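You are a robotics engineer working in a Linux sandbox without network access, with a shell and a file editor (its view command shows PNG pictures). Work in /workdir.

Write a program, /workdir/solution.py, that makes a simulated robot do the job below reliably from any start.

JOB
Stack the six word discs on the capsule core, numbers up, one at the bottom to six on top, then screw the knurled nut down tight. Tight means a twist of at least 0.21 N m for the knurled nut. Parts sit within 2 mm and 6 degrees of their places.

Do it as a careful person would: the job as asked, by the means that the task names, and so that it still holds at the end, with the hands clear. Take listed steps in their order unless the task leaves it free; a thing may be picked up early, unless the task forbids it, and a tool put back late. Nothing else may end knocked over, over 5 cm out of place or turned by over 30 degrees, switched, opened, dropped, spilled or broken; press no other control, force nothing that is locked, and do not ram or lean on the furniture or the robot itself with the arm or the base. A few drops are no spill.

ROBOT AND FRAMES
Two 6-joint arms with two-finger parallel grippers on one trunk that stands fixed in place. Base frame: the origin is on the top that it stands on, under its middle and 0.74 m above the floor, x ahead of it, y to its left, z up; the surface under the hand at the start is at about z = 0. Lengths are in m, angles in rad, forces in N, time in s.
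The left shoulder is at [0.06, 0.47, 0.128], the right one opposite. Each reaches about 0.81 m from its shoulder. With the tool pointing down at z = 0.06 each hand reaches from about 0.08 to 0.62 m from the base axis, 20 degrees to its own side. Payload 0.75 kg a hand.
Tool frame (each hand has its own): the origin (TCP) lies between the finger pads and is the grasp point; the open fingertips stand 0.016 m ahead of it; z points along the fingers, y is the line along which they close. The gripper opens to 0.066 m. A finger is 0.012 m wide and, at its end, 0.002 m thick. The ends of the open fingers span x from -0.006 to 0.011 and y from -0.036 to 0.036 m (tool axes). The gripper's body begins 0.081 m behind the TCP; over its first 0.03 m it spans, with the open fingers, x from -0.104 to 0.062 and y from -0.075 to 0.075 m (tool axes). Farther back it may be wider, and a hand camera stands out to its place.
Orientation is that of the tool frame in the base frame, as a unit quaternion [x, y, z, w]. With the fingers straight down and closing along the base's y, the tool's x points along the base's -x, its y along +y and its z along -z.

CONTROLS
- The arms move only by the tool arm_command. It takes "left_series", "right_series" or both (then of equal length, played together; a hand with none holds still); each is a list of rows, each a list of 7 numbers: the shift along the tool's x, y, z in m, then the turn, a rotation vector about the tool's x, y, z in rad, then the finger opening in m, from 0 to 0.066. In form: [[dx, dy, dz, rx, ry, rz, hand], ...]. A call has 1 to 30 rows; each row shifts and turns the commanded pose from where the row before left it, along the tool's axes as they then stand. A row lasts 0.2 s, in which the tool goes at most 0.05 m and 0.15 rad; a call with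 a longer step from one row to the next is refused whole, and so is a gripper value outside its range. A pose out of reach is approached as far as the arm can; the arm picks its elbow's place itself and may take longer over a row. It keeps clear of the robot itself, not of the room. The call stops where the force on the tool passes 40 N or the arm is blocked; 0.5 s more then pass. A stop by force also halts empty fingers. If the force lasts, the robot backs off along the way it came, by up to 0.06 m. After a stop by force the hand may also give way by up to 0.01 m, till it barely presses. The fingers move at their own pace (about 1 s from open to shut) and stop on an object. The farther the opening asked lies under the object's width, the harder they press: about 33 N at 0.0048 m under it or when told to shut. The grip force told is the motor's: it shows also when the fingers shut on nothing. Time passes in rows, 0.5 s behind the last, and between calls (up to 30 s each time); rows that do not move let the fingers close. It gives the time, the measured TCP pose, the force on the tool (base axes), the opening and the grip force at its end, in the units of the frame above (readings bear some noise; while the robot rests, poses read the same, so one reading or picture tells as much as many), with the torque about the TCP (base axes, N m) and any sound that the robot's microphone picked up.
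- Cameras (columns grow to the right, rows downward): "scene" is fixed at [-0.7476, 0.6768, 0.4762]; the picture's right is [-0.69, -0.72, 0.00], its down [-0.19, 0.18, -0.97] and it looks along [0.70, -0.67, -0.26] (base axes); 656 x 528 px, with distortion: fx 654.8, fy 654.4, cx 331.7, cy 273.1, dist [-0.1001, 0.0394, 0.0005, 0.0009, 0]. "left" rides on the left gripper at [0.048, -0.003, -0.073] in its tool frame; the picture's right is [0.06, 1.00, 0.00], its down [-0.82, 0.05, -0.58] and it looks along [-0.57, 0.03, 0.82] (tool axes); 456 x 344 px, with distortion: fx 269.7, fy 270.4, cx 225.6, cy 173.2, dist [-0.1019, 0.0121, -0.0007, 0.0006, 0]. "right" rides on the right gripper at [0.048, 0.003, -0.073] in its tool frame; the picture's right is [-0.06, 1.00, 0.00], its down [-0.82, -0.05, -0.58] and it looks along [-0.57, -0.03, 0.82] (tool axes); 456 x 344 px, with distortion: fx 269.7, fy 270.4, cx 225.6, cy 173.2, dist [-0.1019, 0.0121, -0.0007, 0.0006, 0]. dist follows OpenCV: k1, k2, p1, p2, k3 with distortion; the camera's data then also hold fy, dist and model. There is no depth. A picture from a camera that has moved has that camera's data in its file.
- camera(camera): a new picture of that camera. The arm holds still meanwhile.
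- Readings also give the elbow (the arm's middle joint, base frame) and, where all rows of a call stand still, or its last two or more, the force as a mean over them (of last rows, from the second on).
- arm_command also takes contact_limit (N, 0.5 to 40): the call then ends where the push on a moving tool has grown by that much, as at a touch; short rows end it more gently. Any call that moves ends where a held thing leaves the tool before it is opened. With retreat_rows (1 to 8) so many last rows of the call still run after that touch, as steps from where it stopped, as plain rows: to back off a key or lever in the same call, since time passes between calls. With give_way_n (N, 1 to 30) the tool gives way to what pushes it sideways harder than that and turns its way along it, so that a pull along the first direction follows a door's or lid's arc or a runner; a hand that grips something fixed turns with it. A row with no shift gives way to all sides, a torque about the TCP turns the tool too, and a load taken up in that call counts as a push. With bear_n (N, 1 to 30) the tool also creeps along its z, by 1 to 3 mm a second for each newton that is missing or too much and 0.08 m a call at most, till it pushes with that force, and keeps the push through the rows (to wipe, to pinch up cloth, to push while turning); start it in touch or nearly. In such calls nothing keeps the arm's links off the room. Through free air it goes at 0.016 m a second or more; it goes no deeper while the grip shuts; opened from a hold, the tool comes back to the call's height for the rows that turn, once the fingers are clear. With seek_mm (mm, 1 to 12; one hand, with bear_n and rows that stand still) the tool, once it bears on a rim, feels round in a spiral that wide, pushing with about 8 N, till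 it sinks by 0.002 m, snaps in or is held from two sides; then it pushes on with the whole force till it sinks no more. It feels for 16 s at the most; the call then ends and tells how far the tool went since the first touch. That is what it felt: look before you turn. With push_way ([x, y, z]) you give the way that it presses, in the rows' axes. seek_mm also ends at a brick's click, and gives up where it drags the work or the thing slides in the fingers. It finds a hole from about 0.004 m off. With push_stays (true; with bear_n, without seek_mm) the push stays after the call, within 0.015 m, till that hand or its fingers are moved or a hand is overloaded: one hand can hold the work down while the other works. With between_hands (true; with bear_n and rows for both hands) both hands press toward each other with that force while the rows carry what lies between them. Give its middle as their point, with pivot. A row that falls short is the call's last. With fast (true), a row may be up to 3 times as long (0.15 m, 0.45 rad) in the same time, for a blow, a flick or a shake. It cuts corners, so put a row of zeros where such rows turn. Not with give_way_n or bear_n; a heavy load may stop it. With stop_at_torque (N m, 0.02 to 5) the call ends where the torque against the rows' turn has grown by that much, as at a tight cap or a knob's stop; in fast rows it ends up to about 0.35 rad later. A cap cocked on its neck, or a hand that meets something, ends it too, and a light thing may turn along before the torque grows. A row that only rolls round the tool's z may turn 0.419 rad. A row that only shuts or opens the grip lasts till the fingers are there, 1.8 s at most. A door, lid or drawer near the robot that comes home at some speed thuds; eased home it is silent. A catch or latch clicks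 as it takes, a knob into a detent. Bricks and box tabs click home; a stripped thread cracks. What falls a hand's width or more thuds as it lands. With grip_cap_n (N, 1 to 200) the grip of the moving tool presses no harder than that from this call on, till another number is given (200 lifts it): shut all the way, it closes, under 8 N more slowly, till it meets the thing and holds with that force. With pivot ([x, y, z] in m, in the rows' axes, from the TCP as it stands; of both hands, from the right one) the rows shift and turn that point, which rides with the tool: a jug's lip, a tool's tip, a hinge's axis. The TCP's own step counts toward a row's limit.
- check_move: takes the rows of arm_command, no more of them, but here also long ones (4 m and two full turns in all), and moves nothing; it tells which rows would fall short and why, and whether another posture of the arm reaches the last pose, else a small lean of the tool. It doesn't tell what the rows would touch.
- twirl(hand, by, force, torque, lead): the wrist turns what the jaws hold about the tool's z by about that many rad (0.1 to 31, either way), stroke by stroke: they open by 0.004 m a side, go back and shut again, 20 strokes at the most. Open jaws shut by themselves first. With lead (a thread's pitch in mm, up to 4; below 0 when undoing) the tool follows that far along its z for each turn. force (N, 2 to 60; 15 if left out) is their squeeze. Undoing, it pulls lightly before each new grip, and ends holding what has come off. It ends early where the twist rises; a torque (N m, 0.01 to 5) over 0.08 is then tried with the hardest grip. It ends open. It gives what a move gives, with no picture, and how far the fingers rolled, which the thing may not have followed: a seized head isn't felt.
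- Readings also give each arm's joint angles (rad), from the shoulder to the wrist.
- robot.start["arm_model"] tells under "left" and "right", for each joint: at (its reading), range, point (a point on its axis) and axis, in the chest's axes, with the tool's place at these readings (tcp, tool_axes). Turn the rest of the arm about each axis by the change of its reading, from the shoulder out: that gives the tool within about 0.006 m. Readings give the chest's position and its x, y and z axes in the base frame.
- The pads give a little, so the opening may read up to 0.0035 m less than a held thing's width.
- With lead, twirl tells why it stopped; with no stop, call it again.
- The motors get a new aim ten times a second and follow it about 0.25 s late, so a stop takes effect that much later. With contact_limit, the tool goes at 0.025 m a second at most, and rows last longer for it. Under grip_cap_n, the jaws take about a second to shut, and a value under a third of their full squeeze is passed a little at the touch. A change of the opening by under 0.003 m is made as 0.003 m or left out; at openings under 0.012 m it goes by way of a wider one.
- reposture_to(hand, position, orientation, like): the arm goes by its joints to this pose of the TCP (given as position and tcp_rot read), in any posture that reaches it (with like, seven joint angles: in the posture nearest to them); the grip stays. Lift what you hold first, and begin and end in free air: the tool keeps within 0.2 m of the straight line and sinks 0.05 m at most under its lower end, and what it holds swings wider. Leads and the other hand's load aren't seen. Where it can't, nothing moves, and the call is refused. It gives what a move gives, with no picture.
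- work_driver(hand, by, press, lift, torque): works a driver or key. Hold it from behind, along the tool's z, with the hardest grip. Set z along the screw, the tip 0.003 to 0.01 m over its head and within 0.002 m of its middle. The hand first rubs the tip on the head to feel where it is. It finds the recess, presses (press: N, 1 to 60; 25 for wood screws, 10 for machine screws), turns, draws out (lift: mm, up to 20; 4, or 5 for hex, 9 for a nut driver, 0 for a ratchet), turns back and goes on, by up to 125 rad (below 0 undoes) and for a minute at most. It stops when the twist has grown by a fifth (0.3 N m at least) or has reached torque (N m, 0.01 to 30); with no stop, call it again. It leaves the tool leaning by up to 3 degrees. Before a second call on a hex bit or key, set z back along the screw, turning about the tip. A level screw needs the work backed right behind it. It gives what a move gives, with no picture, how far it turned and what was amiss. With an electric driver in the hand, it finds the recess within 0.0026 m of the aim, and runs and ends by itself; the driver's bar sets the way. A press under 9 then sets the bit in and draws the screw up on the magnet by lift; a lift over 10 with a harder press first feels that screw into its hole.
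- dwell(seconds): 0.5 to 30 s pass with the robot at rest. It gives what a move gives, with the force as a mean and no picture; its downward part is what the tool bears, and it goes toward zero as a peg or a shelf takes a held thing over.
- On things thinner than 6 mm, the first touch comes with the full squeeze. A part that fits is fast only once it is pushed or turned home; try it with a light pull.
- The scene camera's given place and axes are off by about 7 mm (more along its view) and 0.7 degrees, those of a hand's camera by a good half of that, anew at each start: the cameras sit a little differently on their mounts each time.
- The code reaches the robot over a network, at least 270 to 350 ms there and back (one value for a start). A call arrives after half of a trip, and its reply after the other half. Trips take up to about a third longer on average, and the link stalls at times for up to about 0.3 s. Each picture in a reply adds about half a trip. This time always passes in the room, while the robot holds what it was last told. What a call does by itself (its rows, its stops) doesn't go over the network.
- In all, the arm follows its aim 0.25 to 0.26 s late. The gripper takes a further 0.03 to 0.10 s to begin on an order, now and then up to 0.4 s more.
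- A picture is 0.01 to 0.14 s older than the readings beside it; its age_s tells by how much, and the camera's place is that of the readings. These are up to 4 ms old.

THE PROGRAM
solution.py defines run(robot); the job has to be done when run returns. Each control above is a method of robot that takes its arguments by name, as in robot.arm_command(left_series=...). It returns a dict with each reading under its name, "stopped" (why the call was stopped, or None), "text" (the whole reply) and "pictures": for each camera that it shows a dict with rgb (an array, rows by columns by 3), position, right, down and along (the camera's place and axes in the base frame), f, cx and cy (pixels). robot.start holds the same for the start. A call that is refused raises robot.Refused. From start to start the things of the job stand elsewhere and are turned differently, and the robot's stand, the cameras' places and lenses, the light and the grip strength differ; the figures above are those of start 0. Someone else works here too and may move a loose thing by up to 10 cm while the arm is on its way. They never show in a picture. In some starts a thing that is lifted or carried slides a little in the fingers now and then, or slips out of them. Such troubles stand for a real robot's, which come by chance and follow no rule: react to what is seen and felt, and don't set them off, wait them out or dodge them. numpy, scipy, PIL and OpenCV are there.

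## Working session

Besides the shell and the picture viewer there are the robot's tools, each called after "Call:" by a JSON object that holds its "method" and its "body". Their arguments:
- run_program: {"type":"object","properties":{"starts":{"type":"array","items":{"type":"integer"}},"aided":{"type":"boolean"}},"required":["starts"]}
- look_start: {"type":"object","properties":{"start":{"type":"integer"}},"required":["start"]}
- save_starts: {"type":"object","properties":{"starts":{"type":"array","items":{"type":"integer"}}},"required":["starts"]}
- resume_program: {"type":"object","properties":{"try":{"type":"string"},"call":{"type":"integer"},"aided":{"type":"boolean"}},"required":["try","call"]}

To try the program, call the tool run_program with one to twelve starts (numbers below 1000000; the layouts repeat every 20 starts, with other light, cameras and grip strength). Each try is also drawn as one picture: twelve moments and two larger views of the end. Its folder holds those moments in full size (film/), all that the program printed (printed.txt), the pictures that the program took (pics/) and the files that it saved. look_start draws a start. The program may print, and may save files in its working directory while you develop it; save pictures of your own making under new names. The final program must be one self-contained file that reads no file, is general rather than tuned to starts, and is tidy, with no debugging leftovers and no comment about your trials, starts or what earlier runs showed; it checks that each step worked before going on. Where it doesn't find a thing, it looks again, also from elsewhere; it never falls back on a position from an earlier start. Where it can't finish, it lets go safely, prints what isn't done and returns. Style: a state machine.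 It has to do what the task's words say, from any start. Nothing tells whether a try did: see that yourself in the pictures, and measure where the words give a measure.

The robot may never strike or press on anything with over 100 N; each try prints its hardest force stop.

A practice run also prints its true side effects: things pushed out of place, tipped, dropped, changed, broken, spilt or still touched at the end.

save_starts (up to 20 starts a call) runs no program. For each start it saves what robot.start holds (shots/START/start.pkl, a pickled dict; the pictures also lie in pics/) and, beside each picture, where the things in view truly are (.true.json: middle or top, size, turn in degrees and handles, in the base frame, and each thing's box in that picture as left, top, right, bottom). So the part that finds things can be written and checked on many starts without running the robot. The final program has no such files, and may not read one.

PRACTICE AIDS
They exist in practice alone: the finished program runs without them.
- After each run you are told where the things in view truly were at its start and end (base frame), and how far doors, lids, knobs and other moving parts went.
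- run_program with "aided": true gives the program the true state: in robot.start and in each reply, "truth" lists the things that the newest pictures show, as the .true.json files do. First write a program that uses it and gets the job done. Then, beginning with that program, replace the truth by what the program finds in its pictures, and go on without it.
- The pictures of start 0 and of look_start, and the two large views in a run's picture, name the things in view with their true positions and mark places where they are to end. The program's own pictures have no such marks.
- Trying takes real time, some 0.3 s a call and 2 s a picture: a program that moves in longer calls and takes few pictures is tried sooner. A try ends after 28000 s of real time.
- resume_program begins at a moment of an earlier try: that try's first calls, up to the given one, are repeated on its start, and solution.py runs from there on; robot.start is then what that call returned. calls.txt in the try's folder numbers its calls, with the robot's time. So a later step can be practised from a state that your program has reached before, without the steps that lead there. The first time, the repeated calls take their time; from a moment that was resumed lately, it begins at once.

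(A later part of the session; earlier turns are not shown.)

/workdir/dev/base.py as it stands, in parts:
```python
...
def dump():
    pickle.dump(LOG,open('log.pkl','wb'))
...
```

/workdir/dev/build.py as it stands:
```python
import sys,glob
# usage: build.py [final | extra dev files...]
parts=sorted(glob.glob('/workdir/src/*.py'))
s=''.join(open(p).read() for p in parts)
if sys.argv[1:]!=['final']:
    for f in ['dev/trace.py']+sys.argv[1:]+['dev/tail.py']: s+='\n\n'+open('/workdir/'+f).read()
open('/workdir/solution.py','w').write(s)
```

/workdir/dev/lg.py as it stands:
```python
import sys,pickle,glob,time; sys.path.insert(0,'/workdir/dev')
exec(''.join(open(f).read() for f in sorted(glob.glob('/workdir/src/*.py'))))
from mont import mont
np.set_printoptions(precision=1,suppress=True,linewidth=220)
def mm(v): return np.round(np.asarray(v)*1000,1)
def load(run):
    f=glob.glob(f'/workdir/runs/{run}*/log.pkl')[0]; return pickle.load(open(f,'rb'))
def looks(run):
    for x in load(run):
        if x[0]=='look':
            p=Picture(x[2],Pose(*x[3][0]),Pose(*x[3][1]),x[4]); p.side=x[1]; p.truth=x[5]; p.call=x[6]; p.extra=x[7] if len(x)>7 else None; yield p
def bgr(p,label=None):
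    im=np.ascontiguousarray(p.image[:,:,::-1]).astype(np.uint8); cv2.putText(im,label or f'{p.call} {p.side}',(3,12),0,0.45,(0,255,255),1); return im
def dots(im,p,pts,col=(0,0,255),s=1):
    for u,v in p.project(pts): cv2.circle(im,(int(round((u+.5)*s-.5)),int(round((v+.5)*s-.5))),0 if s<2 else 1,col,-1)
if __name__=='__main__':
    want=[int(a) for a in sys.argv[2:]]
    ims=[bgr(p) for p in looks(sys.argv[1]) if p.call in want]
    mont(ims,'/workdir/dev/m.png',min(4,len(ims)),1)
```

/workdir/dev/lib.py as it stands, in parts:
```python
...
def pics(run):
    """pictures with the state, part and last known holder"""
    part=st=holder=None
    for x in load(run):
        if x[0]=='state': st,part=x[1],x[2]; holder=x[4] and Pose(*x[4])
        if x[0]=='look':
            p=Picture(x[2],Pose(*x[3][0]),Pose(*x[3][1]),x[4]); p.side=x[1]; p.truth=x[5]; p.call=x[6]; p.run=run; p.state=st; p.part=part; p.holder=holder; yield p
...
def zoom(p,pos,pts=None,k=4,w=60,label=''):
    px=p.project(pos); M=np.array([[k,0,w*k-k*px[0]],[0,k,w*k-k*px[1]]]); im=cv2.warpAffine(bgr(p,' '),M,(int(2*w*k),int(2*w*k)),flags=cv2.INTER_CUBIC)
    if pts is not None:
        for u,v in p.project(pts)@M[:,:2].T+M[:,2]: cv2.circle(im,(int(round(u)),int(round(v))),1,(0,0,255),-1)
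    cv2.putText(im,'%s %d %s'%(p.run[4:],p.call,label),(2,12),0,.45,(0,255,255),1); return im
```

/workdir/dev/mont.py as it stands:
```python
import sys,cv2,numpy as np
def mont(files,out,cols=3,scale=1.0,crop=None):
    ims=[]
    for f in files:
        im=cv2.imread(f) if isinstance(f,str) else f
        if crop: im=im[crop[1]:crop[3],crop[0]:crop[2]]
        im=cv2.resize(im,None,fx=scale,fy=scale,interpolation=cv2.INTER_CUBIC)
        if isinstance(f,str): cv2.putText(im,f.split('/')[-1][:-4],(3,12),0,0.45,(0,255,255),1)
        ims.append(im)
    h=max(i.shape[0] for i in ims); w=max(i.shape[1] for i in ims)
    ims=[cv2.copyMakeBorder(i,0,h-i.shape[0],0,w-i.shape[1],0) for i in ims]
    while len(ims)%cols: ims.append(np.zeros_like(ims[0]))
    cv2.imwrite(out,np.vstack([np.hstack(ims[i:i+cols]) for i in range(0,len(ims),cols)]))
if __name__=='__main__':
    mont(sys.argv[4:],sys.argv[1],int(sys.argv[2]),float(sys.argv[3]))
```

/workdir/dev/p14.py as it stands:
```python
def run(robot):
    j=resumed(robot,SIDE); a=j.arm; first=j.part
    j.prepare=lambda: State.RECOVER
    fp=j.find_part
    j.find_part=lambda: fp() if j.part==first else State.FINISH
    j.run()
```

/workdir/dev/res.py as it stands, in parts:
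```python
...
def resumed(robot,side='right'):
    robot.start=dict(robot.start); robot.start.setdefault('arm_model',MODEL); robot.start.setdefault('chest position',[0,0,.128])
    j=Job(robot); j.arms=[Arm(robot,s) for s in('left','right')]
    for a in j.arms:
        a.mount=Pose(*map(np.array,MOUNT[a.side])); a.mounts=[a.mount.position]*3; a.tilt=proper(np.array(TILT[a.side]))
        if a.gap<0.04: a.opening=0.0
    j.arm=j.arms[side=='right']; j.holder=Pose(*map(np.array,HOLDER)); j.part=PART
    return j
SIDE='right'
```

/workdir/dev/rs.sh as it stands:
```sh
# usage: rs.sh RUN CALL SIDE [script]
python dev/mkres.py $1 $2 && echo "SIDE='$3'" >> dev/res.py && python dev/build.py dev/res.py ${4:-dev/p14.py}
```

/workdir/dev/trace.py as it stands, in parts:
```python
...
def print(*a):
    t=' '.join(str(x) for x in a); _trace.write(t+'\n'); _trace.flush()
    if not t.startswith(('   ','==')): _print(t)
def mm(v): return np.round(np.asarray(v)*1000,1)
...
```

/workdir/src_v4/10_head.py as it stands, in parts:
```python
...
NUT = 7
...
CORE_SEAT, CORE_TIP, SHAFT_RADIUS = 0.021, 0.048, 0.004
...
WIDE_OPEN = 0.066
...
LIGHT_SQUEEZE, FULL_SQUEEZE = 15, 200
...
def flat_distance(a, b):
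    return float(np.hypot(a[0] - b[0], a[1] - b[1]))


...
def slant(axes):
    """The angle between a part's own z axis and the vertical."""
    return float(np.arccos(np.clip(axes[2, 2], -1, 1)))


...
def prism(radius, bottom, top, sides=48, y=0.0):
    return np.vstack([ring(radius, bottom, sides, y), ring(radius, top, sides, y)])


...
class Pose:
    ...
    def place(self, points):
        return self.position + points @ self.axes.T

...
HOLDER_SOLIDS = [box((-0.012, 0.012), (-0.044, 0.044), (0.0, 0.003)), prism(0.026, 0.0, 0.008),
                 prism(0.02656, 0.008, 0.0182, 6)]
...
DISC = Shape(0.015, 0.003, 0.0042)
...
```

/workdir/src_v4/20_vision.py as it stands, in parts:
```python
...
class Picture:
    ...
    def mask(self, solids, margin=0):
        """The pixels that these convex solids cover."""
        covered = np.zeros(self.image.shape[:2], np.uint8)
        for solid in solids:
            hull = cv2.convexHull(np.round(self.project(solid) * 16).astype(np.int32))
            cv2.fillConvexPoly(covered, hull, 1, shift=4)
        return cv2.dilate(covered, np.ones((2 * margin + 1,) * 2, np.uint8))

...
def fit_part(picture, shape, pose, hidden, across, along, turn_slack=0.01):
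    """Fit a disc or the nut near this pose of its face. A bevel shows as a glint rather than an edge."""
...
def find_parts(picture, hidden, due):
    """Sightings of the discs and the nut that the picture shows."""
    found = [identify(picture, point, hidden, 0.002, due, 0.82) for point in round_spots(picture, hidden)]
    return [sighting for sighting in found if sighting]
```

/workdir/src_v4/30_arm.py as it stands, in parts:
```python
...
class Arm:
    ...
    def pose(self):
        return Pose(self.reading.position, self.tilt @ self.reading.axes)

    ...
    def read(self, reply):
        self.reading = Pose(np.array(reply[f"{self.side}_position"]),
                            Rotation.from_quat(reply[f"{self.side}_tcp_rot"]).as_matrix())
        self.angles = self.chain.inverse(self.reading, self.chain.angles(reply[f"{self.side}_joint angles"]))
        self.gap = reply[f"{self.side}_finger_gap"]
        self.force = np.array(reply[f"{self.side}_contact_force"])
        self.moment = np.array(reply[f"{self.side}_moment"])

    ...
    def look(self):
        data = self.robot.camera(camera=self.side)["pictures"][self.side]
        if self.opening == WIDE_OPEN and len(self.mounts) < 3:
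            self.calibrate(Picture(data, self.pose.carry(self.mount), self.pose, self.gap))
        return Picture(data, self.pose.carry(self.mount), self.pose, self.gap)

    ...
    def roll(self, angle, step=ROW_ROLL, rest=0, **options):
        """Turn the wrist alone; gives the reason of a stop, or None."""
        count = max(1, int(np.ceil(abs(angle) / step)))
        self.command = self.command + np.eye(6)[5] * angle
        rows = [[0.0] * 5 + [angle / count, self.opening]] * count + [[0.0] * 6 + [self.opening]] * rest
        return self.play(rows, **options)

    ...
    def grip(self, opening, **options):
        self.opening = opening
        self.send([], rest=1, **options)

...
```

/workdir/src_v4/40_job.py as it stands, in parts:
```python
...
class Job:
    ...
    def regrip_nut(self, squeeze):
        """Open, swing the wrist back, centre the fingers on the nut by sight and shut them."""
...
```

```bash
cd /workdir && ls runs/052_start75 runs/051_start145; for r in 60 65 66 67 68 69 72 73 75 78; do grep " nut s" runs/052_start$r/trace.txt | tail -1 | sed 's/.*| nut/nut/'; done; grep -n "^== TIGHTEN" runs/052_start75/trace.txt runs/052_start65/trace.txt runs/052_start60/trace.txt; awk '/== SEAT_NUT/{n++} n>=1' runs/052_start75/trace.txt | grep -v "   e \[" | cut -c1-190 | tail -90
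```

```text
runs/051_start145:
calls.txt
film
film.png
log.pkl
pics
printed.txt
solution.py
trace.txt

runs/052_start75:
calls.txt
film
film.png
log.pkl
pics
printed.txt
solution.py
trace.txt
nut [ 185 -150   47] y138 t0 | core [ 185 -150   28] y-92 t0
nut [ 285 -150   47] y-136 t0 | core [ 285 -150   28] y-92 t0
nut [285 -50  47] y-141 t0 | core [285 -50  28] y-92 t0
nut [ 235 -100   47] y39 t0 | core [ 235 -100   28] y-91 t0
nut [235 -50  47] y142 t0 | core [235 -50  28] y-92 t0
nut [335 -50  47] y69 t0 | core [335 -50  28] y-92 t0
nut [ 285 -100   47] y149 t0 | core [ 285 -100   28] y-92 t0
nut [285  50  47] y-112 t0 | core [285  50  28] y-91 t0
nut [ 185 -100   47] y3 t0 | core [ 185 -100   28] y-91 t0
nut [ 335 -150   47] y-101 t0 | core [ 335 -150   28] y-90 t0
runs/052_start75/trace.txt:611:== TIGHTEN part 7 [398] t 631.8 cpu 39
runs/052_start75/trace.txt:641:== TIGHTEN part 7 [427] t 670.4 cpu 39
runs/052_start65/trace.txt:810:== TIGHTEN part 7 [520] t 836.6 cpu 68
runs/052_start65/trace.txt:845:== TIGHTEN part 7 [550] t 879.2 cpu 68
runs/052_start65/trace.txt:864:== TIGHTEN part 7 [565] t 899.5 cpu 68
runs/052_start65/trace.txt:886:== TIGHTEN part 7 [583] t 924.1 cpu 69
runs/052_start60/trace.txt:712:== TIGHTEN part 7 [503] t 784.3 cpu 57
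runs/052_start60/trace.txt:750:== TIGHTEN part 7 [536] t 831.4 cpu 57
== RUN_DOWN part 7 [383] t 598.6 cpu 38
   [384] grip 66 gap 65.8 force 0.1 at [ 187.9 -102.4   58.5]
   [384] settle True miss [ 0.2 -0.4  0. ] F [-0.3 -0.9 -0.7]
   [385] roll q7 -2.696 lead -0.019 at [ 186.4 -103.8   58. ] F [-0.5  0.2 -0.5] M [ 13. -10.   4.]
   [386] holder s0.70 v0.78 [ 187.4 -102.    -0.3] ax [ 0. -0.]
   [386] nut s0.95 v1.00 printed False in holder [ 1.5  0.2 55.6]  disc [ 185 -100   38] y-133 t0 | nut [ 185 -100   48] y51 t0 | core [ 185 -100   28] y-90 t0
   [388] settle True miss [0.2 0.2 1.8] F [-2.4 -3.8 -1.1]
   [389] grip 0 gap 27.3 force 15.4 at [ 188.8 -102.    62.2]
   [390] roll q7 2.690 lead -0.003 at [ 188.4 -101.9   62.2] F [-2.8 -3.8  0.3] M [7. 7. 0.]
== RUN_DOWN part 7 [390] t 616.6 cpu 38
   [391] grip 66 gap 66.0 force 0.0 at [ 189.9 -102.2   62.2]
   [391] settle True miss [ 1.5 -0.3  0. ] F [-0.8 -0.5  0.8]
   [392] roll q7 -2.688 lead -0.017 at [ 189.7 -101.2   62.3] F [-1.2 -3.1 -1. ] M [14. -4. -1.]
   [393] holder s0.63 v0.80 [ 187.3 -101.7   -0.8] ax [ 0. -0.]
   [393] nut s0.94 v1.00 printed False in holder [ 1.4  0.2 54.4]  disc [ 185 -100   38] y-135 t0 | nut [ 185 -100   47] y104 t0 | core [ 185 -100   28] y-92 t0
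   [396] settle True miss [-0.   0.3 -0.4] F [0.7 1.5 2.1]
   [397] grip 0 gap 27.3 force 15.4 at [ 188.  -101.9   58.4]
   !![398] arm_command: stopped in row 7 (right hand): the torque grew by the amount asked; the commanded pose is now the measured one {'time': 631.8}
   [398] roll q7 -0.914 lead 0.000 at [ 188.4 -101.8   57.9] F [1.8 1.9 1. ] M [-20.  -2.  -1.]
== TIGHTEN part 7 [398] t 631.8 cpu 39
   [399] grip 66 gap 65.8 force 0.0 at [ 188.2 -101.7   57.9]
   [399] settle True miss [-0.2  0.1  0. ] F [ 0.  -0.6  1.1]
   [400] roll q7 -2.694 lead -0.009 at [ 188.  -101.5   57.9] F [-0.3  0.9 -0.5] M [9. 2. 0.]
   [401] holder s0.70 v0.79 [ 187.3 -101.7   -0.4] ax [ 0. -0.]
   [401] nut s0.95 v1.00 printed False in holder [ 1.2  0.4 54.2]  disc [ 185 -100   38] y-132 t0 | nut [ 185 -100   47] y21 t0 | core [ 185 -100   28] y-88 t0
   [405] settle True miss [ 0.2 -0.1  0.6] F [-1.7 -3.6 -2.7]
   [406] grip 0 gap 27.0 force 32.1 at [ 188.5 -101.3   62.1]
   [407] roll q7 -2.676 lead 0.003 at [ 188.3 -101.2   62.2] F [-0.1 -2.   1. ] M [17.  0. -3.]
   [408] roll q7 -2.646 lead 0.003 at [ 188.4 -101.3   62.3] F [ 0.4 -2.2 -0.2] M [14. -5. -2.]
   [409] roll q7 -2.625 lead 0.013 at [ 188.5 -101.4   62.4] F [ 0.6 -2.4  0.7] M [23.  2. 17.]
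   [410] roll q7 -2.608 lead 0.026 at [ 188.5 -101.4   62.4] F [0.4 0.2 0.3] M [-11.   3.  20.]
   [411] roll q7 -2.566 lead 0.013 at [ 188.8 -101.4   62.4] F [-0.2  0.6 -0.4] M [-14.   0.  11.]
   [412] roll q7 -2.535 lead 0.012 at [ 189.  -101.4   62.5] F [-0.6 -1.4  0.1] M [22.  2. 14.]
   [413] roll q7 -2.509 lead 0.016 at [ 189.3 -101.4   62.4] F [-0.5 -3.7  0.2] M [19.  1. 10.]
   [414] roll q7 -2.482 lead 0.019 at [ 189.4 -101.3   62.4] F [1.3 1.1 0.2] M [-25.   0.  18.]
   [415] roll q7 -2.455 lead 0.023 at [ 189.7 -101.1   62.4] F [1.3 1.7 0.1] M [-24.   2.  20.]
   [416] roll q7 -2.423 lead 0.020 at [ 189.7 -101.2   62.4] F [ 0.3 -2.6  0.6] M [17.  3. 18.]
   [417] roll q7 -2.400 lead 0.027 at [ 189.6 -101.2   62.4] F [1.5 2.4 0.9] M [-27.   1.  22.]
   [418] roll q7 -2.374 lead 0.032 at [ 189.6 -101.2   62.4] F [ 1.7  2.4 -0.9] M [-15.   0.  25.]
   [419] roll q7 -2.343 lead 0.030 at [ 189.6 -101.3   62.4] F [ 0.5  2.6 -0.5] M [-13.   0.  26.]
   [420] roll q7 -2.313 lead 0.031 at [ 189.6 -101.3   62.4] F [ 1.7  1.2 -0.2] M [-27.   4.  26.]
   [421] roll q7 -2.291 lead 0.038 at [ 189.6 -101.3   62.4] F [ 1.5  0.4 -0.5] M [-16.  10.  26.]
   [422] roll q7 -2.261 lead 0.038 at [ 189.5 -101.4   62.5] F [ 1.3 -0.8  0.3] M [-18.  -1.  29.]
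   [423] roll q7 -2.234 lead 0.041 at [ 189.6 -101.4   62.5] F [ 1.2 -1.4  0.1] M [-16.   2.  31.]
   [424] roll q7 -2.202 lead 0.039 at [ 189.6 -101.4   62.5] F [ 0.2 -1.6 -0.2] M [-11.   5.  32.]
   [425] roll q7 -2.176 lead 0.043 at [ 189.6 -101.4   62.5] F [ 0.9  1.3 -0.3] M [-21.   9.  35.]
   [426] roll q7 -2.144 lead 0.041 at [ 189.7 -101.4   62.5] F [ 0.5 -1.7  0.1] M [-10.   3.  34.]
   [427] roll q7 -2.112 lead 0.039 at [ 190.  -101.3   62.5] F [ 0.7 -1.2 -0.4] M [-13.   6.  36.]
   [427] twists [30.]
== TIGHTEN part 7 [427] t 670.4 cpu 39
   [428] grip 66 gap 65.5 force 0.1 at [ 189.2 -101.1   63.5]
   [428] settle True miss [-0.8  0.2  1. ] F [-0.7 -3.8 -1. ]
   [429] roll q7 -2.687 lead -0.004 at [ 189.  -100.    63.7] F [-0.4 -1.4 -1.1] M [ 13. -13.   5.]
   [430] holder s0.70 v0.79 [ 187.2 -102.    -0.5] ax [ 0. -0.]
   [430] nut s0.95 v1.00 printed False in holder [ 0.8 -0.2 53. ]  disc [ 185 -100   38] y-136 t0 | nut [ 185 -100   47] y6 t0 | core [ 185 -100   28] y-91 t0
   [435] settle True miss [-1.   0.3  1.3] F [-1.6 -2.4 -2.8]
   [436] grip 0 gap 26.8 force 32.1 at [ 186.7 -102.4   62.4]
   [437] roll q7 -2.665 lead 0.010 at [ 186.8 -102.4   62.5] F [-0.7 -2.3  0.1] M [-12.  -3.  11.]
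   [438] roll q7 -2.654 lead 0.029 at [ 186.8 -102.4   62.5] F [ 1.6 -0.8  1. ] M [-10.   1.  25.]
   [439] roll q7 -2.632 lead 0.037 at [ 186.9 -102.4   62.5] F [1.6 0.1 0.3] M [-7.  0. 28.]
   [440] roll q7 -2.601 lead 0.036 at [ 187.  -102.4   62.6] F [ 0.8 -2.7  0.4] M [16.  1. 30.]
   [441] roll q7 -2.572 lead 0.037 at [ 187.1 -102.3   62.7] F [-0.2 -4.9  0.9] M [12. -1. 32.]
   [442] roll q7 -2.541 lead 0.036 at [ 187.2 -102.2   62.8] F [ 0.8 -3.2 -0.4] M [ 6. -3. 33.]
   [443] roll q7 -2.510 lead 0.035 at [ 187.5 -102.    62.9] F [ 0.5 -3.9 -0.2] M [ 5. -2. 27.]
   [444] roll q7 -2.485 lead 0.040 at [ 187.6 -101.9   63. ] F [ 1.  -2.8  0.2] M [-7.  3. 24.]
   [445] roll q7 -2.453 lead 0.038 at [ 187.6 -101.8   63. ] F [ 1.2 -2.6 -0.4] M [ 4. -1. 27.]
   [446] roll q7 -2.418 lead 0.034 at [ 187.7 -101.8   63.1] F [ 1.2 -0.7 -0.2] M [-1.  0. 27.]
   [447] roll q7 -2.390 lead 0.035 at [ 187.7 -101.8   63.1] F [ 1.2 -0.6  0.3] M [-8. -2. 24.]
   [448] roll q7 -2.358 lead 0.034 at [ 187.7 -101.8   63.2] F [1.3 0.4 0.3] M [-6.  0. 22.]
   [449] roll q7 -2.324 lead 0.029 at [ 187.8 -101.7   63.2] F [ 0.2 -0.4 -0.3] M [-9. -4. 17.]
   [450] roll q7 -2.279 lead 0.014 at [ 187.8 -101.7   63.3] F [ 0.2 -2.6 -0.3] M [21.  0.  7.]
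   [451] roll q7 -2.255 lead 0.020 at [ 187.7 -101.7   63.3] F [1.6 0.5 1.1] M [-19.  -4.  14.]
   [452] roll q7 -2.225 lead 0.021 at [ 187.8 -101.7   63.4] F [ 0.3  0.6 -0.5] M [-15.  -2.  16.]
   [453] roll q7 -2.202 lead 0.027 at [ 187.7 -101.7   63.4] F [1.7 0.3 0.5] M [-19.   4.  15.]
   [454] roll q7 -2.176 lead 0.031 at [ 187.6 -101.9   63.6] F [ 1.8 -0.4  0.1] M [-11.   3.  28.]
   [455] roll q7 -2.153 lead 0.038 at [ 187.8 -101.8   63.6] F [ 1.1 -3.   0.1] M [-9.  5. 25.]
   [456] roll q7 -2.130 lead 0.046 at [ 188.1 -101.8   63.6] F [1.9 1.7 0.3] M [-25.   6.  34.]
   [457] roll q7 -2.099 lead 0.045 at [ 188.4 -101.8   63.4] F [ 1.4 -1.3  0.4] M [-15.   8.  38.]
   [458] grip 66 gap 65.5 force 0.0 at [ 186.7 -100.6   63.6]
   [458] twists [30. 31.]
== INSPECT part 7 [458] t 711.1 cpu 39
   [459] r -> [ 187.2 -102.   140. ] err [-0.7 -0.6 -4.5] [-0.5  0.5  0.2] F [ 0.3  0.7 -3.8] gap 65.5
   [460] holder s0.93 v0.70 [ 188.8 -101.7   -0.3] ax [-0.8  0.6] tilt [ 2.1  3.  -0. ]
   [460] holder s0.91 v0.70 [ 187.  -100.3   -0.2] ax [ 0. -0.]
   [460] nut s0.95 v1.00 printed False in holder [ 0.1 -4.5 63.2]  disc [ 185 -100   38] y-136 t0 | nut [ 185 -100   47] y3 t0 | core [ 185 -100   28] y-91 t0
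   [460] inspected s0.95 v1.00 top [ 0.1 -4.5 63.2] False
== FINISH part 7 [460] t 716.7 cpu 40
   [461] grip 66 gap 65.5 force 0.0 at [ 186.5 -102.7  135.9]
   [462] r -> [ 240. -380.  220.] err [ 0.  -2.8 -1. ] [ 0.2  0.1 -0. ] F [3.  1.5 0.2] gap 65.5
Done: six discs are stacked and the nut has taken a twist of about 0.31 N m.
```

```bash
cd /workdir && python - <<'EOF'
import glob,re,numpy as np
for f in sorted(glob.glob('runs/05[012]*/trace.txt')):
    L=open(f).read().split('\n'); st=None; hz=None; out=[]
    for l in L:
        if l.startswith('== '): st=l.split()[1]
        m=re.search(r'holder s\S+ v\S+ \[\s*\S+\s+\S+\s+(\S+?)\s*\]',l)
        if m: hz=float(m[1])
        m=re.search(r'grip 0 gap (\S+) force (\S+) at \[\s*\S+\s+\S+\s+(\S+?)\s*\]',l)
        if m and st in('TIGHTEN','RUN_DOWN'): out.append('%s%.1f@%.0f'%('T' if st=='TIGHTEN' else '',float(m[1]),float(m[3])-hz)); g=m[2]
    print(f.split('/')[1][4:],g,' '.join(out))
EOF
```

```text
start130 32.6 27.4@60 27.1@61 27.4@65 27.4@61 27.1@62 27.4@62 27.6@61 T26.4@60 T26.9@60
start131 24.9 27.3@61 27.2@60 26.6@60 27.3@58 27.3@58 27.4@60 27.4@58 T26.9@60 T26.9@59
start132 26.0 26.5@61 26.9@60 27.3@59 27.3@63 26.9@59 26.5@62 26.9@65 T26.5@62 T26.9@60 T26.9@59
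start133 21.2 27.2@60 26.6@62 27.2@60 27.4@58 27.4@59 27.4@60 27.0@59 T26.6@60 T27.2@58 T27.2@59 T27.2@60
start134 28.2 27.3@62 27.1@59 27.3@57 27.1@59 27.3@57 27.3@62 27.3@56 T26.8@61 T26.8@62 T27.1@58
start135 32.8 27.3@58 27.3@59 27.3@60 27.3@62 27.3@59 27.3@62 27.3@60 T27.1@60 T26.7@60
start136 33.2 27.3@59 27.3@60 27.3@58 27.3@62 27.3@57 27.3@60 27.7@62 T26.5@62 T26.9@62
start137 21.0 26.7@58 27.3@63 27.4@60 27.4@59 27.0@60 27.3@61 27.2@62 T27.2@62 T26.7@60 T27.0@60 T27.2@60
start138 33.0 27.2@60 27.2@63 27.4@58 27.4@61 26.9@61 27.2@61 27.4@61 T26.6@61 T26.9@62
start139 33.3 27.4@60 27.4@59 27.4@60 27.4@60 27.1@60 26.9@60 27.4@60 T26.9@61 T26.4@58
start140 33.2 26.8@60 27.2@64 27.2@60 27.2@61 27.6@58 27.2@59 27.0@60 T27.0@60 T26.4@60
start141 22.3 27.3@59 27.3@63 27.3@64 27.3@60 26.9@61 26.9@61 27.3@61 T27.3@61 T26.6@61 T26.6@64 T26.6@60
start138 32.8 26.6@61 27.4@62 27.4@59 27.4@64 27.4@59 27.2@62 26.9@64 T26.6@60 T27.2@61 T27.2@58
start142 32.6 27.3@57 T27.1@58 26.9@61 27.3@62 27.5@62 27.3@59 26.9@61 27.3@60 T27.1@60 T26.7@60
start143 33.5 26.9@61 27.2@64 27.5@63 27.5@57 26.9@60 27.2@60 27.5@62 T26.9@62 T26.5@61
start144 30.0 27.4@58 27.4@61 26.9@62 27.4@62 27.4@61 27.4@62 26.9@62 T26.9@60 T26.9@58
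start145 30.9 27.3@61 27.2@63 27.3@59 27.2@61 27.3@62 27.3@62 27.4@62 T26.9@62 T26.5@62
start146 32.9 27.3@62 27.3@64 27.7@58 27.3@60 26.9@61 27.3@64 27.3@58 T26.9@58 T26.9@62
start147 32.5 26.7@61 27.3@61 27.3@58 27.3@61 26.7@58 27.3@63 27.3@58 T27.0@63 T26.7@60
start148 27.2 26.9@58 27.2@62 27.5@58 27.2@59 27.5@62 27.5@62 27.5@60 T27.2@60 T26.5@62 T26.5@59
start149 32.6 27.4@60 27.1@61 27.4@58 27.4@57 26.7@63 27.1@58 27.4@63 T27.1@61 T26.4@61
start150 33.2 27.3@62 27.3@58 27.3@64 27.3@65 27.3@59 27.3@64 26.7@64 T26.4@58 T27.0@57
start151 33.4 27.4@62 27.4@59 27.4@65 27.4@58 27.4@62 27.0@62 27.4@63 T27.0@61 T27.0@60
start158 33.0 27.0@60 27.0@61 27.3@59 27.5@60 27.5@63 27.3@60 27.0@59 T27.0@62 T26.7@58
start60 22.3 27.0@59 27.4@61 27.4@59 27.2@58 27.4@63 27.4@62 27.5@59 T26.9@59 T27.0@60
start61 22.3 
start65 33.2 27.0@60 27.3@61 27.3@61 27.4@61 27.4@61 27.0@61 27.0@61 T27.0@60 T26.7@61 T26.5@61 T26.5@61
start66 31.1 27.3@58 27.3@59 27.7@58 27.7@60 27.3@58 27.3@58 27.7@58 T26.9@57 T26.9@58
start67 32.6 26.9@58 T26.9@58 26.9@63 26.9@57 27.3@63 27.7@63 27.3@62 26.9@58 T26.9@59 T26.5@63
start68 33.4 26.8@57 T26.8@60 26.8@62 27.1@59 27.4@62 27.4@62 27.0@63 26.8@63 T27.0@62 T26.7@62
start69 31.8 27.2@58 27.2@60 27.2@59 27.2@62 27.2@60 26.9@61 27.2@60 T26.9@60 T26.6@60
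start70 31.8 
start72 22.9 27.3@60 27.3@62 27.3@60 27.3@59 26.8@59 27.3@59 27.0@63 T27.0@60 27.3@58 T27.0@62 T26.8@58 T26.8@63 T26.8@59 27.3@61 T26.8@61 T27.0@60 T27.0@61 T27.0@61 27.3@64 T27.0@61 T27.3@59 T27.3@59 T27.3@62
start73 22.2 27.3@58 T26.8@62 27.1@62 26.7@58 27.1@56 27.1@61 27.4@61 27.4@61 T26.8@59 T27.1@62 T27.1@64 T27.1@60
start75 32.1 27.3@61 27.3@63 27.3@59 27.3@62 26.8@59 27.3@62 27.3@59 T27.0@62 T26.8@63
start78 33.3 27.3@59 T27.0@60 26.7@61 27.3@61 27.4@62 27.4@62 27.1@61 26.8@59 T26.8@61 T26.8@63
```

```bash
cd /workdir && cat > dev/p19.py <<'EOF'
def yawnow(a):
    a.look()
    T={t['name']:t for t in TRUTH['now']}
    return T['capsule core']['yaw']-T['knurled nut']['yaw']
def run(robot):
    j=resumed(robot,SIDE); a=j.arm
    y0=yawnow(a)
    def steps(n,d,tag):
        out=[]
        for k in range(n):
            a.roll(d,rest=2); m=a.moment[2]
            out.append('%d(%d)'%(m*100,(yawnow(a)-y0+180)%360-180))
        print(tag,'z',mm(a.pose.position),' '.join(out))
    j.regrip_nut(FULL_SQUEEZE)
    steps(9,0.03,'first')
    for k in range(3):
        r=robot.dwell(seconds=30); a.read(r); print('dwell',a.moment[2],yawnow(a)-y0)
    steps(14,0.03,'second')
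    for k in range(3):
        r=robot.dwell(seconds=30); a.read(r); print('dwell',a.moment[2],yawnow(a)-y0)
    j.regrip_nut(FULL_SQUEEZE)
    steps(20,0.03,'third')
    steps(36,-0.03,'back')
    j.regrip_nut(FULL_SQUEEZE)
    steps(36,0.03,'again')
    a.grip(WIDE_OPEN)
EOF
grep "arm left\|arm right" runs/052_start75/trace.txt | tail -1; sh dev/rs.sh 052_start75 401 right dev/p19.py
```

```text
   [317] arm right lean 0.00 target [ 232.8 -343.2   27.9]
```

Call:
{"method": "resume_program", "body": {"try": "052_start75", "call": 401, "aided": true}}

```text
start 75: the program ran to its end; ended at 1058 s after 267 calls; force stops 0; side effects: none; picture: runs/054_start75/film.png
truly, at the start (base frame, m): word disc middle [0.135, 0.168, 0.019], turned -106.0 degrees; word disc middle [0.154, 0.086, 0.019], turned -124.0 degrees; word disc middle [0.166, 0.22, 0.019], turned -115.0 degrees; word disc middle [0.217, 0.188, 0.019], turned -142.0 degrees; word disc middle [0.103, 0.117, 0.019], turned -97.0 degrees; word disc middle [0.186, 0.137, 0.019], turned -133.0 degrees; knurled nut middle [0.234, -0.332, 0.007], turned -26.0 degrees; capsule leaflet middle [0.411, -0.17, 0.133], turned -100.0 degrees; capsule core middle [0.185, -0.1, 0.028], turned -90.0 degrees; disc stand middle [0.16, 0.153, 0.01], turned -122.0 degrees
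truly, at the end (base frame, m): word disc middle [0.185, -0.1, 0.024], turned -107.0 degrees; word disc middle [0.185, -0.099, 0.026], turned -127.0 degrees; word disc middle [0.185, -0.1, 0.029], turned -116.0 degrees; word disc middle [0.185, -0.1, 0.032], turned 160.0 degrees; word disc middle [0.185, -0.1, 0.035], turned -146.0 degrees; word disc middle [0.185, -0.1, 0.038], turned -140.0 degrees; knurled nut middle [0.185, -0.1, 0.047], turned 9.0 degrees; capsule core middle [0.185, -0.1, 0.028], turned -92.0 degrees; capsule leaflet middle [0.411, -0.17, 0.133], turned -100.0 degrees; disc stand middle [0.16, 0.153, 0.01], turned -122.0 degrees
first z [ 189.2 -101.5   64.2] 2(0) 6(0) 10(1) 23(0) 21(1) 14(1) 10(1) 10(2) 18(1)
dwell 0.09 2.0
dwell 0.05 2.0
dwell 0.06 2.0
second z [ 191.1 -101.4   64.6] 13(3) 23(2) 22(3) 27(4) 23(5) 34(6) 33(7) 27(9) 32(9) 36(10) 34(11) 33(11) 36(12) 28(12)
dwell 0.11 14.0
dwell 0.06 14.0
dwell 0.13 14.0
third z [ 185.4 -102.9   59.2] 7(14) 25(14) 33(14) 35(14) 34(15) 33(15) 33(15) 32(15) 24(15) 23(16) 23(16) 20(16) 19(16) 15(17) 12(17) 12(17) 13(17) 22(16) 16(16) 33(17)
back z [ 186.7 -103.8   59.6] 15(18) 0(17) -3(17) 5(17) -16(17) -24(17) -33(17) -33(16) -36(16) -33(14) -42(13) -28(10) -24(8) -25(7) -23(5) -13(3) -11(1) -20(0) -13(-3) -12(-5) -10(-7) -7(-9) -12(-11) -9(-13) -5(-14) -5(-16) -4(-18) -7(-19) -5(-22) -3(-23) -6(-25) -6(-26) -7(-28) -10(-28) -6(-28) -9(-29)
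again z [ 192.4 -102.5   61.4] 6(-29) 4(-29) 10(-28) 0(-26) 0(-24) 5(-23) 5(-21) 3(-19) 2(-18) 3(-16) 0(-14) 4(-13) 2(-11) 3(-9) 13(-8) 10(-6) 22(-5) 10(-4) 21(-3) 6(-2) 3(-2) 13(-1) 18(-1) 21(-2) 20(-1) 25(0) 26(1) 26(2) 21(3) 28(4) 30(5) 32(6) 23(6) 32(7) 22(7) 24(7)
```

```bash
cd /workdir; ls -la --time-style=full-iso runs/053_start73 runs/054_start75 dev/p19.py dev/res.py | cut -c30-; ls -la --time-style=full-iso -d runs/05[12]* | cut -c30- | tail -30
```

```text
 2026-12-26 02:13:40.941218566 +0000 dev/p19.py
 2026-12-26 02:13:41.276926963 +0000 dev/res.py



  4096 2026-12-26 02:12:35.304924923 +0000 .
  4096 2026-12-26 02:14:02.596927622 +0000 ..
 14344 1970-01-01 00:00:00.000000000 +0000 calls.txt
  4096 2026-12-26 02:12:35.284924922 +0000 film
093129 1970-01-01 00:00:00.000000000 +0000 film.png
012326 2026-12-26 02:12:19.116924422 +0000 log.pkl
  4096 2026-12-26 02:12:16.690567991 +0000 pics
   957 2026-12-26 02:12:16.704924348 +0000 printed.txt
 84994 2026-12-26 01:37:06.216322199 +0000 solution.py
 12222 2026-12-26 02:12:19.098420781 +0000 trace.txt



  4096 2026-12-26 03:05:45.505023560 +0000 .
  4096 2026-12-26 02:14:02.596927622 +0000 ..
 14701 1970-01-01 00:00:00.000000000 +0000 calls.txt
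  4096 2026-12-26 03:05:45.481023560 +0000 film
069291 1970-01-01 00:00:00.000000000 +0000 film.png
088251 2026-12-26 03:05:11.973022524 +0000 log.pkl
 12288 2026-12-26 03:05:04.037492438 +0000 pics
  1044 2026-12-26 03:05:04.057022279 +0000 printed.txt
 85139 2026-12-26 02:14:02.600927622 +0000 solution.py
 14226 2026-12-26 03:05:11.937022522 +0000 trace.txt
 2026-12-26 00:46:32.280765288 +0000 runs/051_start138
 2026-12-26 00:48:11.488768355 +0000 runs/051_start142
 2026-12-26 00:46:31.224765255 +0000 runs/051_start143
 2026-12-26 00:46:37.336765444 +0000 runs/051_start144
 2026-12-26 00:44:44.780761964 +0000 runs/051_start145
 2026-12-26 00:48:30.480768943 +0000 runs/051_start146
 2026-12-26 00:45:58.928764257 +0000 runs/051_start147
 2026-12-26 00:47:36.892767286 +0000 runs/051_start148
 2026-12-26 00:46:53.508765944 +0000 runs/051_start149
 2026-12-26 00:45:26.324763249 +0000 runs/051_start150
 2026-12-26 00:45:08.564762700 +0000 runs/051_start151
 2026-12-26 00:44:25.916761381 +0000 runs/051_start158
 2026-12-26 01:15:17.872818641 +0000 runs/052_start60
 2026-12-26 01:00:08.048790511 +0000 runs/052_start61
 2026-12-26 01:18:46.324825087 +0000 runs/052_start65
 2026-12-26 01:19:33.400826542 +0000 runs/052_start66
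 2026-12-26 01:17:08.528822063 +0000 runs/052_start67
 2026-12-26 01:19:28.848826401 +0000 runs/052_start68
 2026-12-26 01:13:10.828814713 +0000 runs/052_start69
 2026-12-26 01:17:20.544822434 +0000 runs/052_start70
 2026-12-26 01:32:27.960850491 +0000 runs/052_start72
 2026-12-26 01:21:39.944830455 +0000 runs/052_start73
 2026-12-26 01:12:56.196814261 +0000 runs/052_start75
 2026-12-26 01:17:28.948822694 +0000 runs/052_start78
```

```bash
cd /workdir && cat dev/lib.py; grep -n "note.*\[ *4[2-9][0-9]" runs/05[012]*/trace.txt | cut -c1-200 | head -40; cat runs/052_start61/printed.txt
```

```text
exec(open('/workdir/dev/lg.py').read().split("if __name__")[0])
def pics(run):
    """pictures with the state, part and last known holder"""
    part=st=holder=None
    for x in load(run):
        if x[0]=='state': st,part=x[1],x[2]; holder=x[4] and Pose(*x[4])
        if x[0]=='look':
            p=Picture(x[2],Pose(*x[3][0]),Pose(*x[3][1]),x[4]); p.side=x[1]; p.truth=x[5]; p.call=x[6]; p.run=run; p.state=st; p.part=part; p.holder=holder; yield p
def held_sets(run):
    cur=None; out=[]
    for p in pics(run):
        if 0.02<p.gap<0.032:
            if p.state=='PICK': cur=(p.part,p,[]); out.append(cur)
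            elif cur: cur[2].append(p)
    return out
def zoom(p,pos,pts=None,k=4,w=60,label=''):
    px=p.project(pos); M=np.array([[k,0,w*k-k*px[0]],[0,k,w*k-k*px[1]]]); im=cv2.warpAffine(bgr(p,' '),M,(int(2*w*k),int(2*w*k)),flags=cv2.INTER_CUBIC)
    if pts is not None:
        for u,v in p.project(pts)@M[:,:2].T+M[:,2]: cv2.circle(im,(int(round(u)),int(round(v))),1,(0,0,255),-1)
    cv2.putText(im,'%s %d %s'%(p.run[4:],p.call,label),(2,12),0,.45,(0,255,255),1); return im
runs/050_start133/trace.txt:21:   [15] note 2[208  74  17] 5[148  73  17] 3[438  68 -16]
runs/050_start140/trace.txt:379:   [296] note 5[482 -72  16]
runs/052_start61/trace.txt:22:   [15] note 7[ 269 -151    5] 3[465 -87  -8]
runs/052_start61/trace.txt:25:   [17] note 7[ 272 -136   20] 5[480 -86   6]
runs/052_start61/trace.txt:85:   [58] note 7[ 272 -136   21] 2[471 -86  -8]
runs/052_start61/trace.txt:149:   [101] note 7[ 273 -134   22] 2[468 -82   0] 5[492 -93  -9]
runs/052_start61/trace.txt:177:   [124] note 7[ 272 -145   12] 3[445 -69  21]
runs/052_start61/trace.txt:228:   [156] note 7[ 272 -142   15] 3[471 -83  -3]
runs/052_start61/trace.txt:250:   [169] note 7[ 272 -137   24] 3[460 -75   2]
runs/052_start65/trace.txt:194:   [141] note 3[229 -40  13] 7[ 366 -235   17] 3[ 498 -114   -1]
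runs/052_start65/trace.txt:321:   [215] note 5[223 -30   6] 7[ 367 -234   14] 4[254 -44  14] 3[ 469 -134   31]
runs/052_start65/trace.txt:411:   [263] note 5[197 -13  -2] 7[ 366 -234   17] 4[233 -34  14] 3?[ 496 -116   -2]
runs/052_start68/trace.txt:388:   [272] note 5[160 120  21] 4[250  94   0] 6[424 120  15]
runs/052_start69/trace.txt:118:   [86] note 1?[460  -4  41] 6[260 164   6] 3[501  20  15]
runs/052_start70/trace.txt:736:   [528] note 4?[486 -12  14]
runs/052_start73/trace.txt:22:   [15] note 2[208  75  19] 5[147  73  17] 5[142  68 -12] 3[423  74  11]
PLAN {6: 0.5, 3: 0.6, 7: 0.3}
DROP of 3 at [264.4  70.8  89.4] call 119
CARRY, disc 3: the held thing left the tool
PICK, disc 3: it does not show under the fingers
PICK, disc 3: it does not show under the fingers
PICK, disc 3: it does not show under the fingers
PICK, disc 3: it does not show where it was seen before
PICK, disc 3: the fingers shut to 2 mm
PICK, disc 3: it does not show under the fingers
PICK, disc 3: it does not show where it was seen before
PICK, disc 3: it does not show under the fingers
PICK, disc 3: it does not show under the fingers
Not done: stacking disc 3, stacking disc 4, stacking disc 5, stacking disc 6, screwing the knurled nut down tight
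```

```bash
cd /workdir && nproc && cat dev/lg.py | head -30 && cat > dev/d1.py <<'EOF'
exec(open('/workdir/dev/lib.py').read())
import glob,os,pickle
from multiprocessing import Pool
cv2.setNumThreads(1)
def work(run):
    out=[]
    for p in pics(run):
        if p.holder is None or p.gap<0.04 or p.state not in('FIND_PART','INSPECT','PICK','FIND_CORE') or p.tool.position[2]<0.05 or p.part==7: continue
        solids = HOLDER_SOLIDS + [prism(0.018, 0.012, CORE_TIP)]
        hidden=p.fingers | p.mask([p.holder.place(solid) for solid in solids], 2)
        for s in find_parts(p,hidden,p.part):
            if s.part==NUT or flat_distance(s.pose.position,p.holder.position)<0.02: continue
            detail = np.linalg.norm(cv2.GaussianBlur(p.crisp, (0, 0), 0.7), axis=2)/p.level
            around = (p.mask([s.pose.place(prism(0.024, -0.004, 0.002))]) > (p.mask([s.pose.place(prism(0.0165, -0.0035, 0.0))], 3) | hidden))
            pr=np.percentile(detail[around],[50,75,90]) if around.sum()>20 else np.full(3,np.nan)
            fit=fit_part(p,DISC,s.pose,hidden,0.001,0.002,0.01)
            fit2=fit_part(p,DISC,s.pose,hidden,0.001,0.002,0.3)
            out.append(dict(run=run,call=p.call,state=p.state,part=s.part,due=p.part,over=s.overturned,pos=s.pose.position,eye=s.eye,pr=pr,sup=fit.support,sup2=fit2.support,slant=slant(fit2.pose.axes),img=zoom(p,s.pose.position,k=2,w=40)))
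    return out
if __name__=='__main__':
    runs=[os.path.basename(r) for r in sorted(glob.glob('/workdir/runs/05[02]_*'))]
    with Pool(os.cpu_count()) as P: R=sum(P.map(work,runs,1),[])
    pickle.dump(R,open('/workdir/dev/d1.pkl','wb')); print(len(R))
EOF
time timeout 560 python dev/d1.py
```

```text
2
import sys,pickle,glob,time; sys.path.insert(0,'/workdir/dev')
exec(''.join(open(f).read() for f in sorted(glob.glob('/workdir/src/*.py'))))
from mont import mont
np.set_printoptions(precision=1,suppress=True,linewidth=220)
def mm(v): return np.round(np.asarray(v)*1000,1)
def load(run):
    f=glob.glob(f'/workdir/runs/{run}*/log.pkl')[0]; return pickle.load(open(f,'rb'))
def looks(run):
    for x in load(run):
        if x[0]=='look':
            p=Picture(x[2],Pose(*x[3][0]),Pose(*x[3][1]),x[4]); p.side=x[1]; p.truth=x[5]; p.call=x[6]; p.extra=x[7] if len(x)>7 else None; yield p
def bgr(p,label=None):
    im=np.ascontiguousarray(p.image[:,:,::-1]).astype(np.uint8); cv2.putText(im,label or f'{p.call} {p.side}',(3,12),0,0.45,(0,255,255),1); return im
def dots(im,p,pts,col=(0,0,255),s=1):
    for u,v in p.project(pts): cv2.circle(im,(int(round((u+.5)*s-.5)),int(round((v+.5)*s-.5))),0 if s<2 else 1,col,-1)
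if __name__=='__main__':
    want=[int(a) for a in sys.argv[2:]]
    ims=[bgr(p) for p in looks(sys.argv[1]) if p.call in want]
    mont(ims,'/workdir/dev/m.png',min(4,len(ims)),1)
1200
real	5m18.594s
user	10m6.450s
sys	0m7.441s
```

```bash
cd /workdir && cat > dev/d2.py <<'EOF'
exec(open('/workdir/dev/lib.py').read())
R=pickle.load(open('/workdir/dev/d1.pkl','rb'))
far=[r for r in R if r['pos'][0]>0.39]; near=[r for r in R if r['pos'][0]<=0.39]
print(len(far),len(near))
np.set_printoptions(precision=3)
for r in far: print(r['run'],r['call'],r['part'],mm(r['pos']).astype(int),r['pr'],'%.2f %.2f %.2f'%(r['sup'],r['sup2'],r['slant']))
P=np.array([r['pr'] for r in near]); 
for k in range(3): print(k,np.nanpercentile(P[:,k],[50,90,95,99,100]))
print('sup',np.percentile([r['sup'] for r in near],[1,5,10,25,50]))
near.sort(key=lambda r:-np.nan_to_num(r['pr'][1]))
ims=[]
for r in far[:24]+near[:36]:
    im=r['img'].copy(); cv2.putText(im,'%d %.3f %.2f'%(r['part'],r['pr'][1],r['sup']),(2,150),0,.45,(0,0,255),1); ims.append(im)
mont(ims,'/workdir/dev/m.png',10,1)
EOF
python dev/d2.py
```

```text
35 1165
050_start130 12 3 [394  31  -7] [0.041 0.076 0.221] 0.72 0.69 0.10
050_start133 15 3 [439  69 -15] [0.037 0.08  0.155] 0.58 0.60 0.01
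050_start133 84 3 [438  68 -15] [0.039 0.081 0.16 ] 0.59 0.59 0.02
050_start133 157 3 [436  68 -16] [0.037 0.08  0.148] 0.58 0.58 0.01
050_start133 189 3 [435  68 -16] [0.039 0.086 0.146] 0.58 0.60 0.02
052_start60 10 3 [418 -32  -7] [0.048 0.086 0.156] 0.54 0.52 0.07
052_start61 15 3 [464 -84  -8] [0.034 0.106 0.296] 0.62 0.68 0.04
052_start61 17 3 [451 -72  15] [0.016 0.064 0.242] 0.61 0.62 0.06
052_start61 58 3 [454 -72  15] [0.013 0.042 0.117] 0.57 0.61 0.10
052_start61 99 3 [467 -80   0] [0.02  0.078 0.274] 0.61 0.62 0.03
052_start61 101 3 [475 -86  -7] [0.027 0.098 0.294] 0.58 0.62 0.02
052_start61 101 5 [492 -93  -9] [0.031 0.062 0.224] 0.69 0.68 0.03
052_start61 124 3 [468 -76  -3] [0.047 0.093 0.199] 0.63 0.61 0.13
052_start61 134 3 [445 -65  21] [0.033 0.077 0.169] 0.58 0.56 0.07
052_start61 156 3 [471 -84  -3] [0.022 0.073 0.25 ] 0.60 0.56 0.09
052_start61 169 3 [442 -63  28] [0.034 0.078 0.155] 0.61 0.64 0.11
052_start65 141 3 [ 507 -108   -9] [0.021 0.078 0.192] 0.67 0.72 0.09
052_start65 342 3 [ 501 -113   -1] [0.015 0.056 0.145] 0.58 0.62 0.12
052_start68 270 6 [413 111  34] [0.054 0.117 0.302] 0.70 0.74 0.05
052_start68 270 3 [393 118  31] [0.038 0.103 0.274] 0.66 0.65 0.14
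052_start68 272 6 [423 119  14] [0.064 0.117 0.272] 0.68 0.71 0.09
052_start69 124 3 [518  28  -9] [0.036 0.127 0.305] 0.82 0.81 0.04
052_start69 236 5 [393 -77   5] [0.018 0.029 0.04 ] 0.89 0.90 0.02
052_start69 239 5 [390 -67   4] [0.02  0.037 0.05 ] 0.97 0.95 0.02
052_start69 241 5 [390 -66   4] [0.015 0.026 0.036] 0.94 0.96 0.04
052_start69 243 5 [393 -68   0] [0.016 0.027 0.039] 0.94 0.98 0.06
052_start69 245 5 [393 -70   0] [0.015 0.025 0.034] 0.90 0.98 0.11
052_start70 13 3 [393  13  -5] [0.051 0.084 0.168] 0.64 0.65 0.04
052_start73 15 3 [426  74   6] [0.048 0.09  0.147] 0.65 0.70 0.04
052_start73 116 3 [433  69  -9] [0.044 0.088 0.152] 0.69 0.67 0.06
052_start73 151 3 [423  72   7] [0.047 0.095 0.159] 0.64 0.65 0.04
052_start73 288 1 [398  77   9] [0.055 0.114 0.254] 0.62 0.61 0.03
052_start73 288 3 [436  69 -14] [0.049 0.096 0.174] 0.67 0.67 0.05
052_start75 192 3 [405 -37  -9] [0.015 0.055 0.217] 0.77 0.79 0.04
052_start75 255 3 [401 -36  -9] [0.024 0.097 0.226] 0.73 0.80 0.12
0 [0.015 0.04  0.05  0.077 0.138]
1 [0.037 0.138 0.164 0.197 0.312]
2 [0.134 0.244 0.263 0.302 0.546]
sup [0.582 0.688 0.734 0.795 0.87 ]
```

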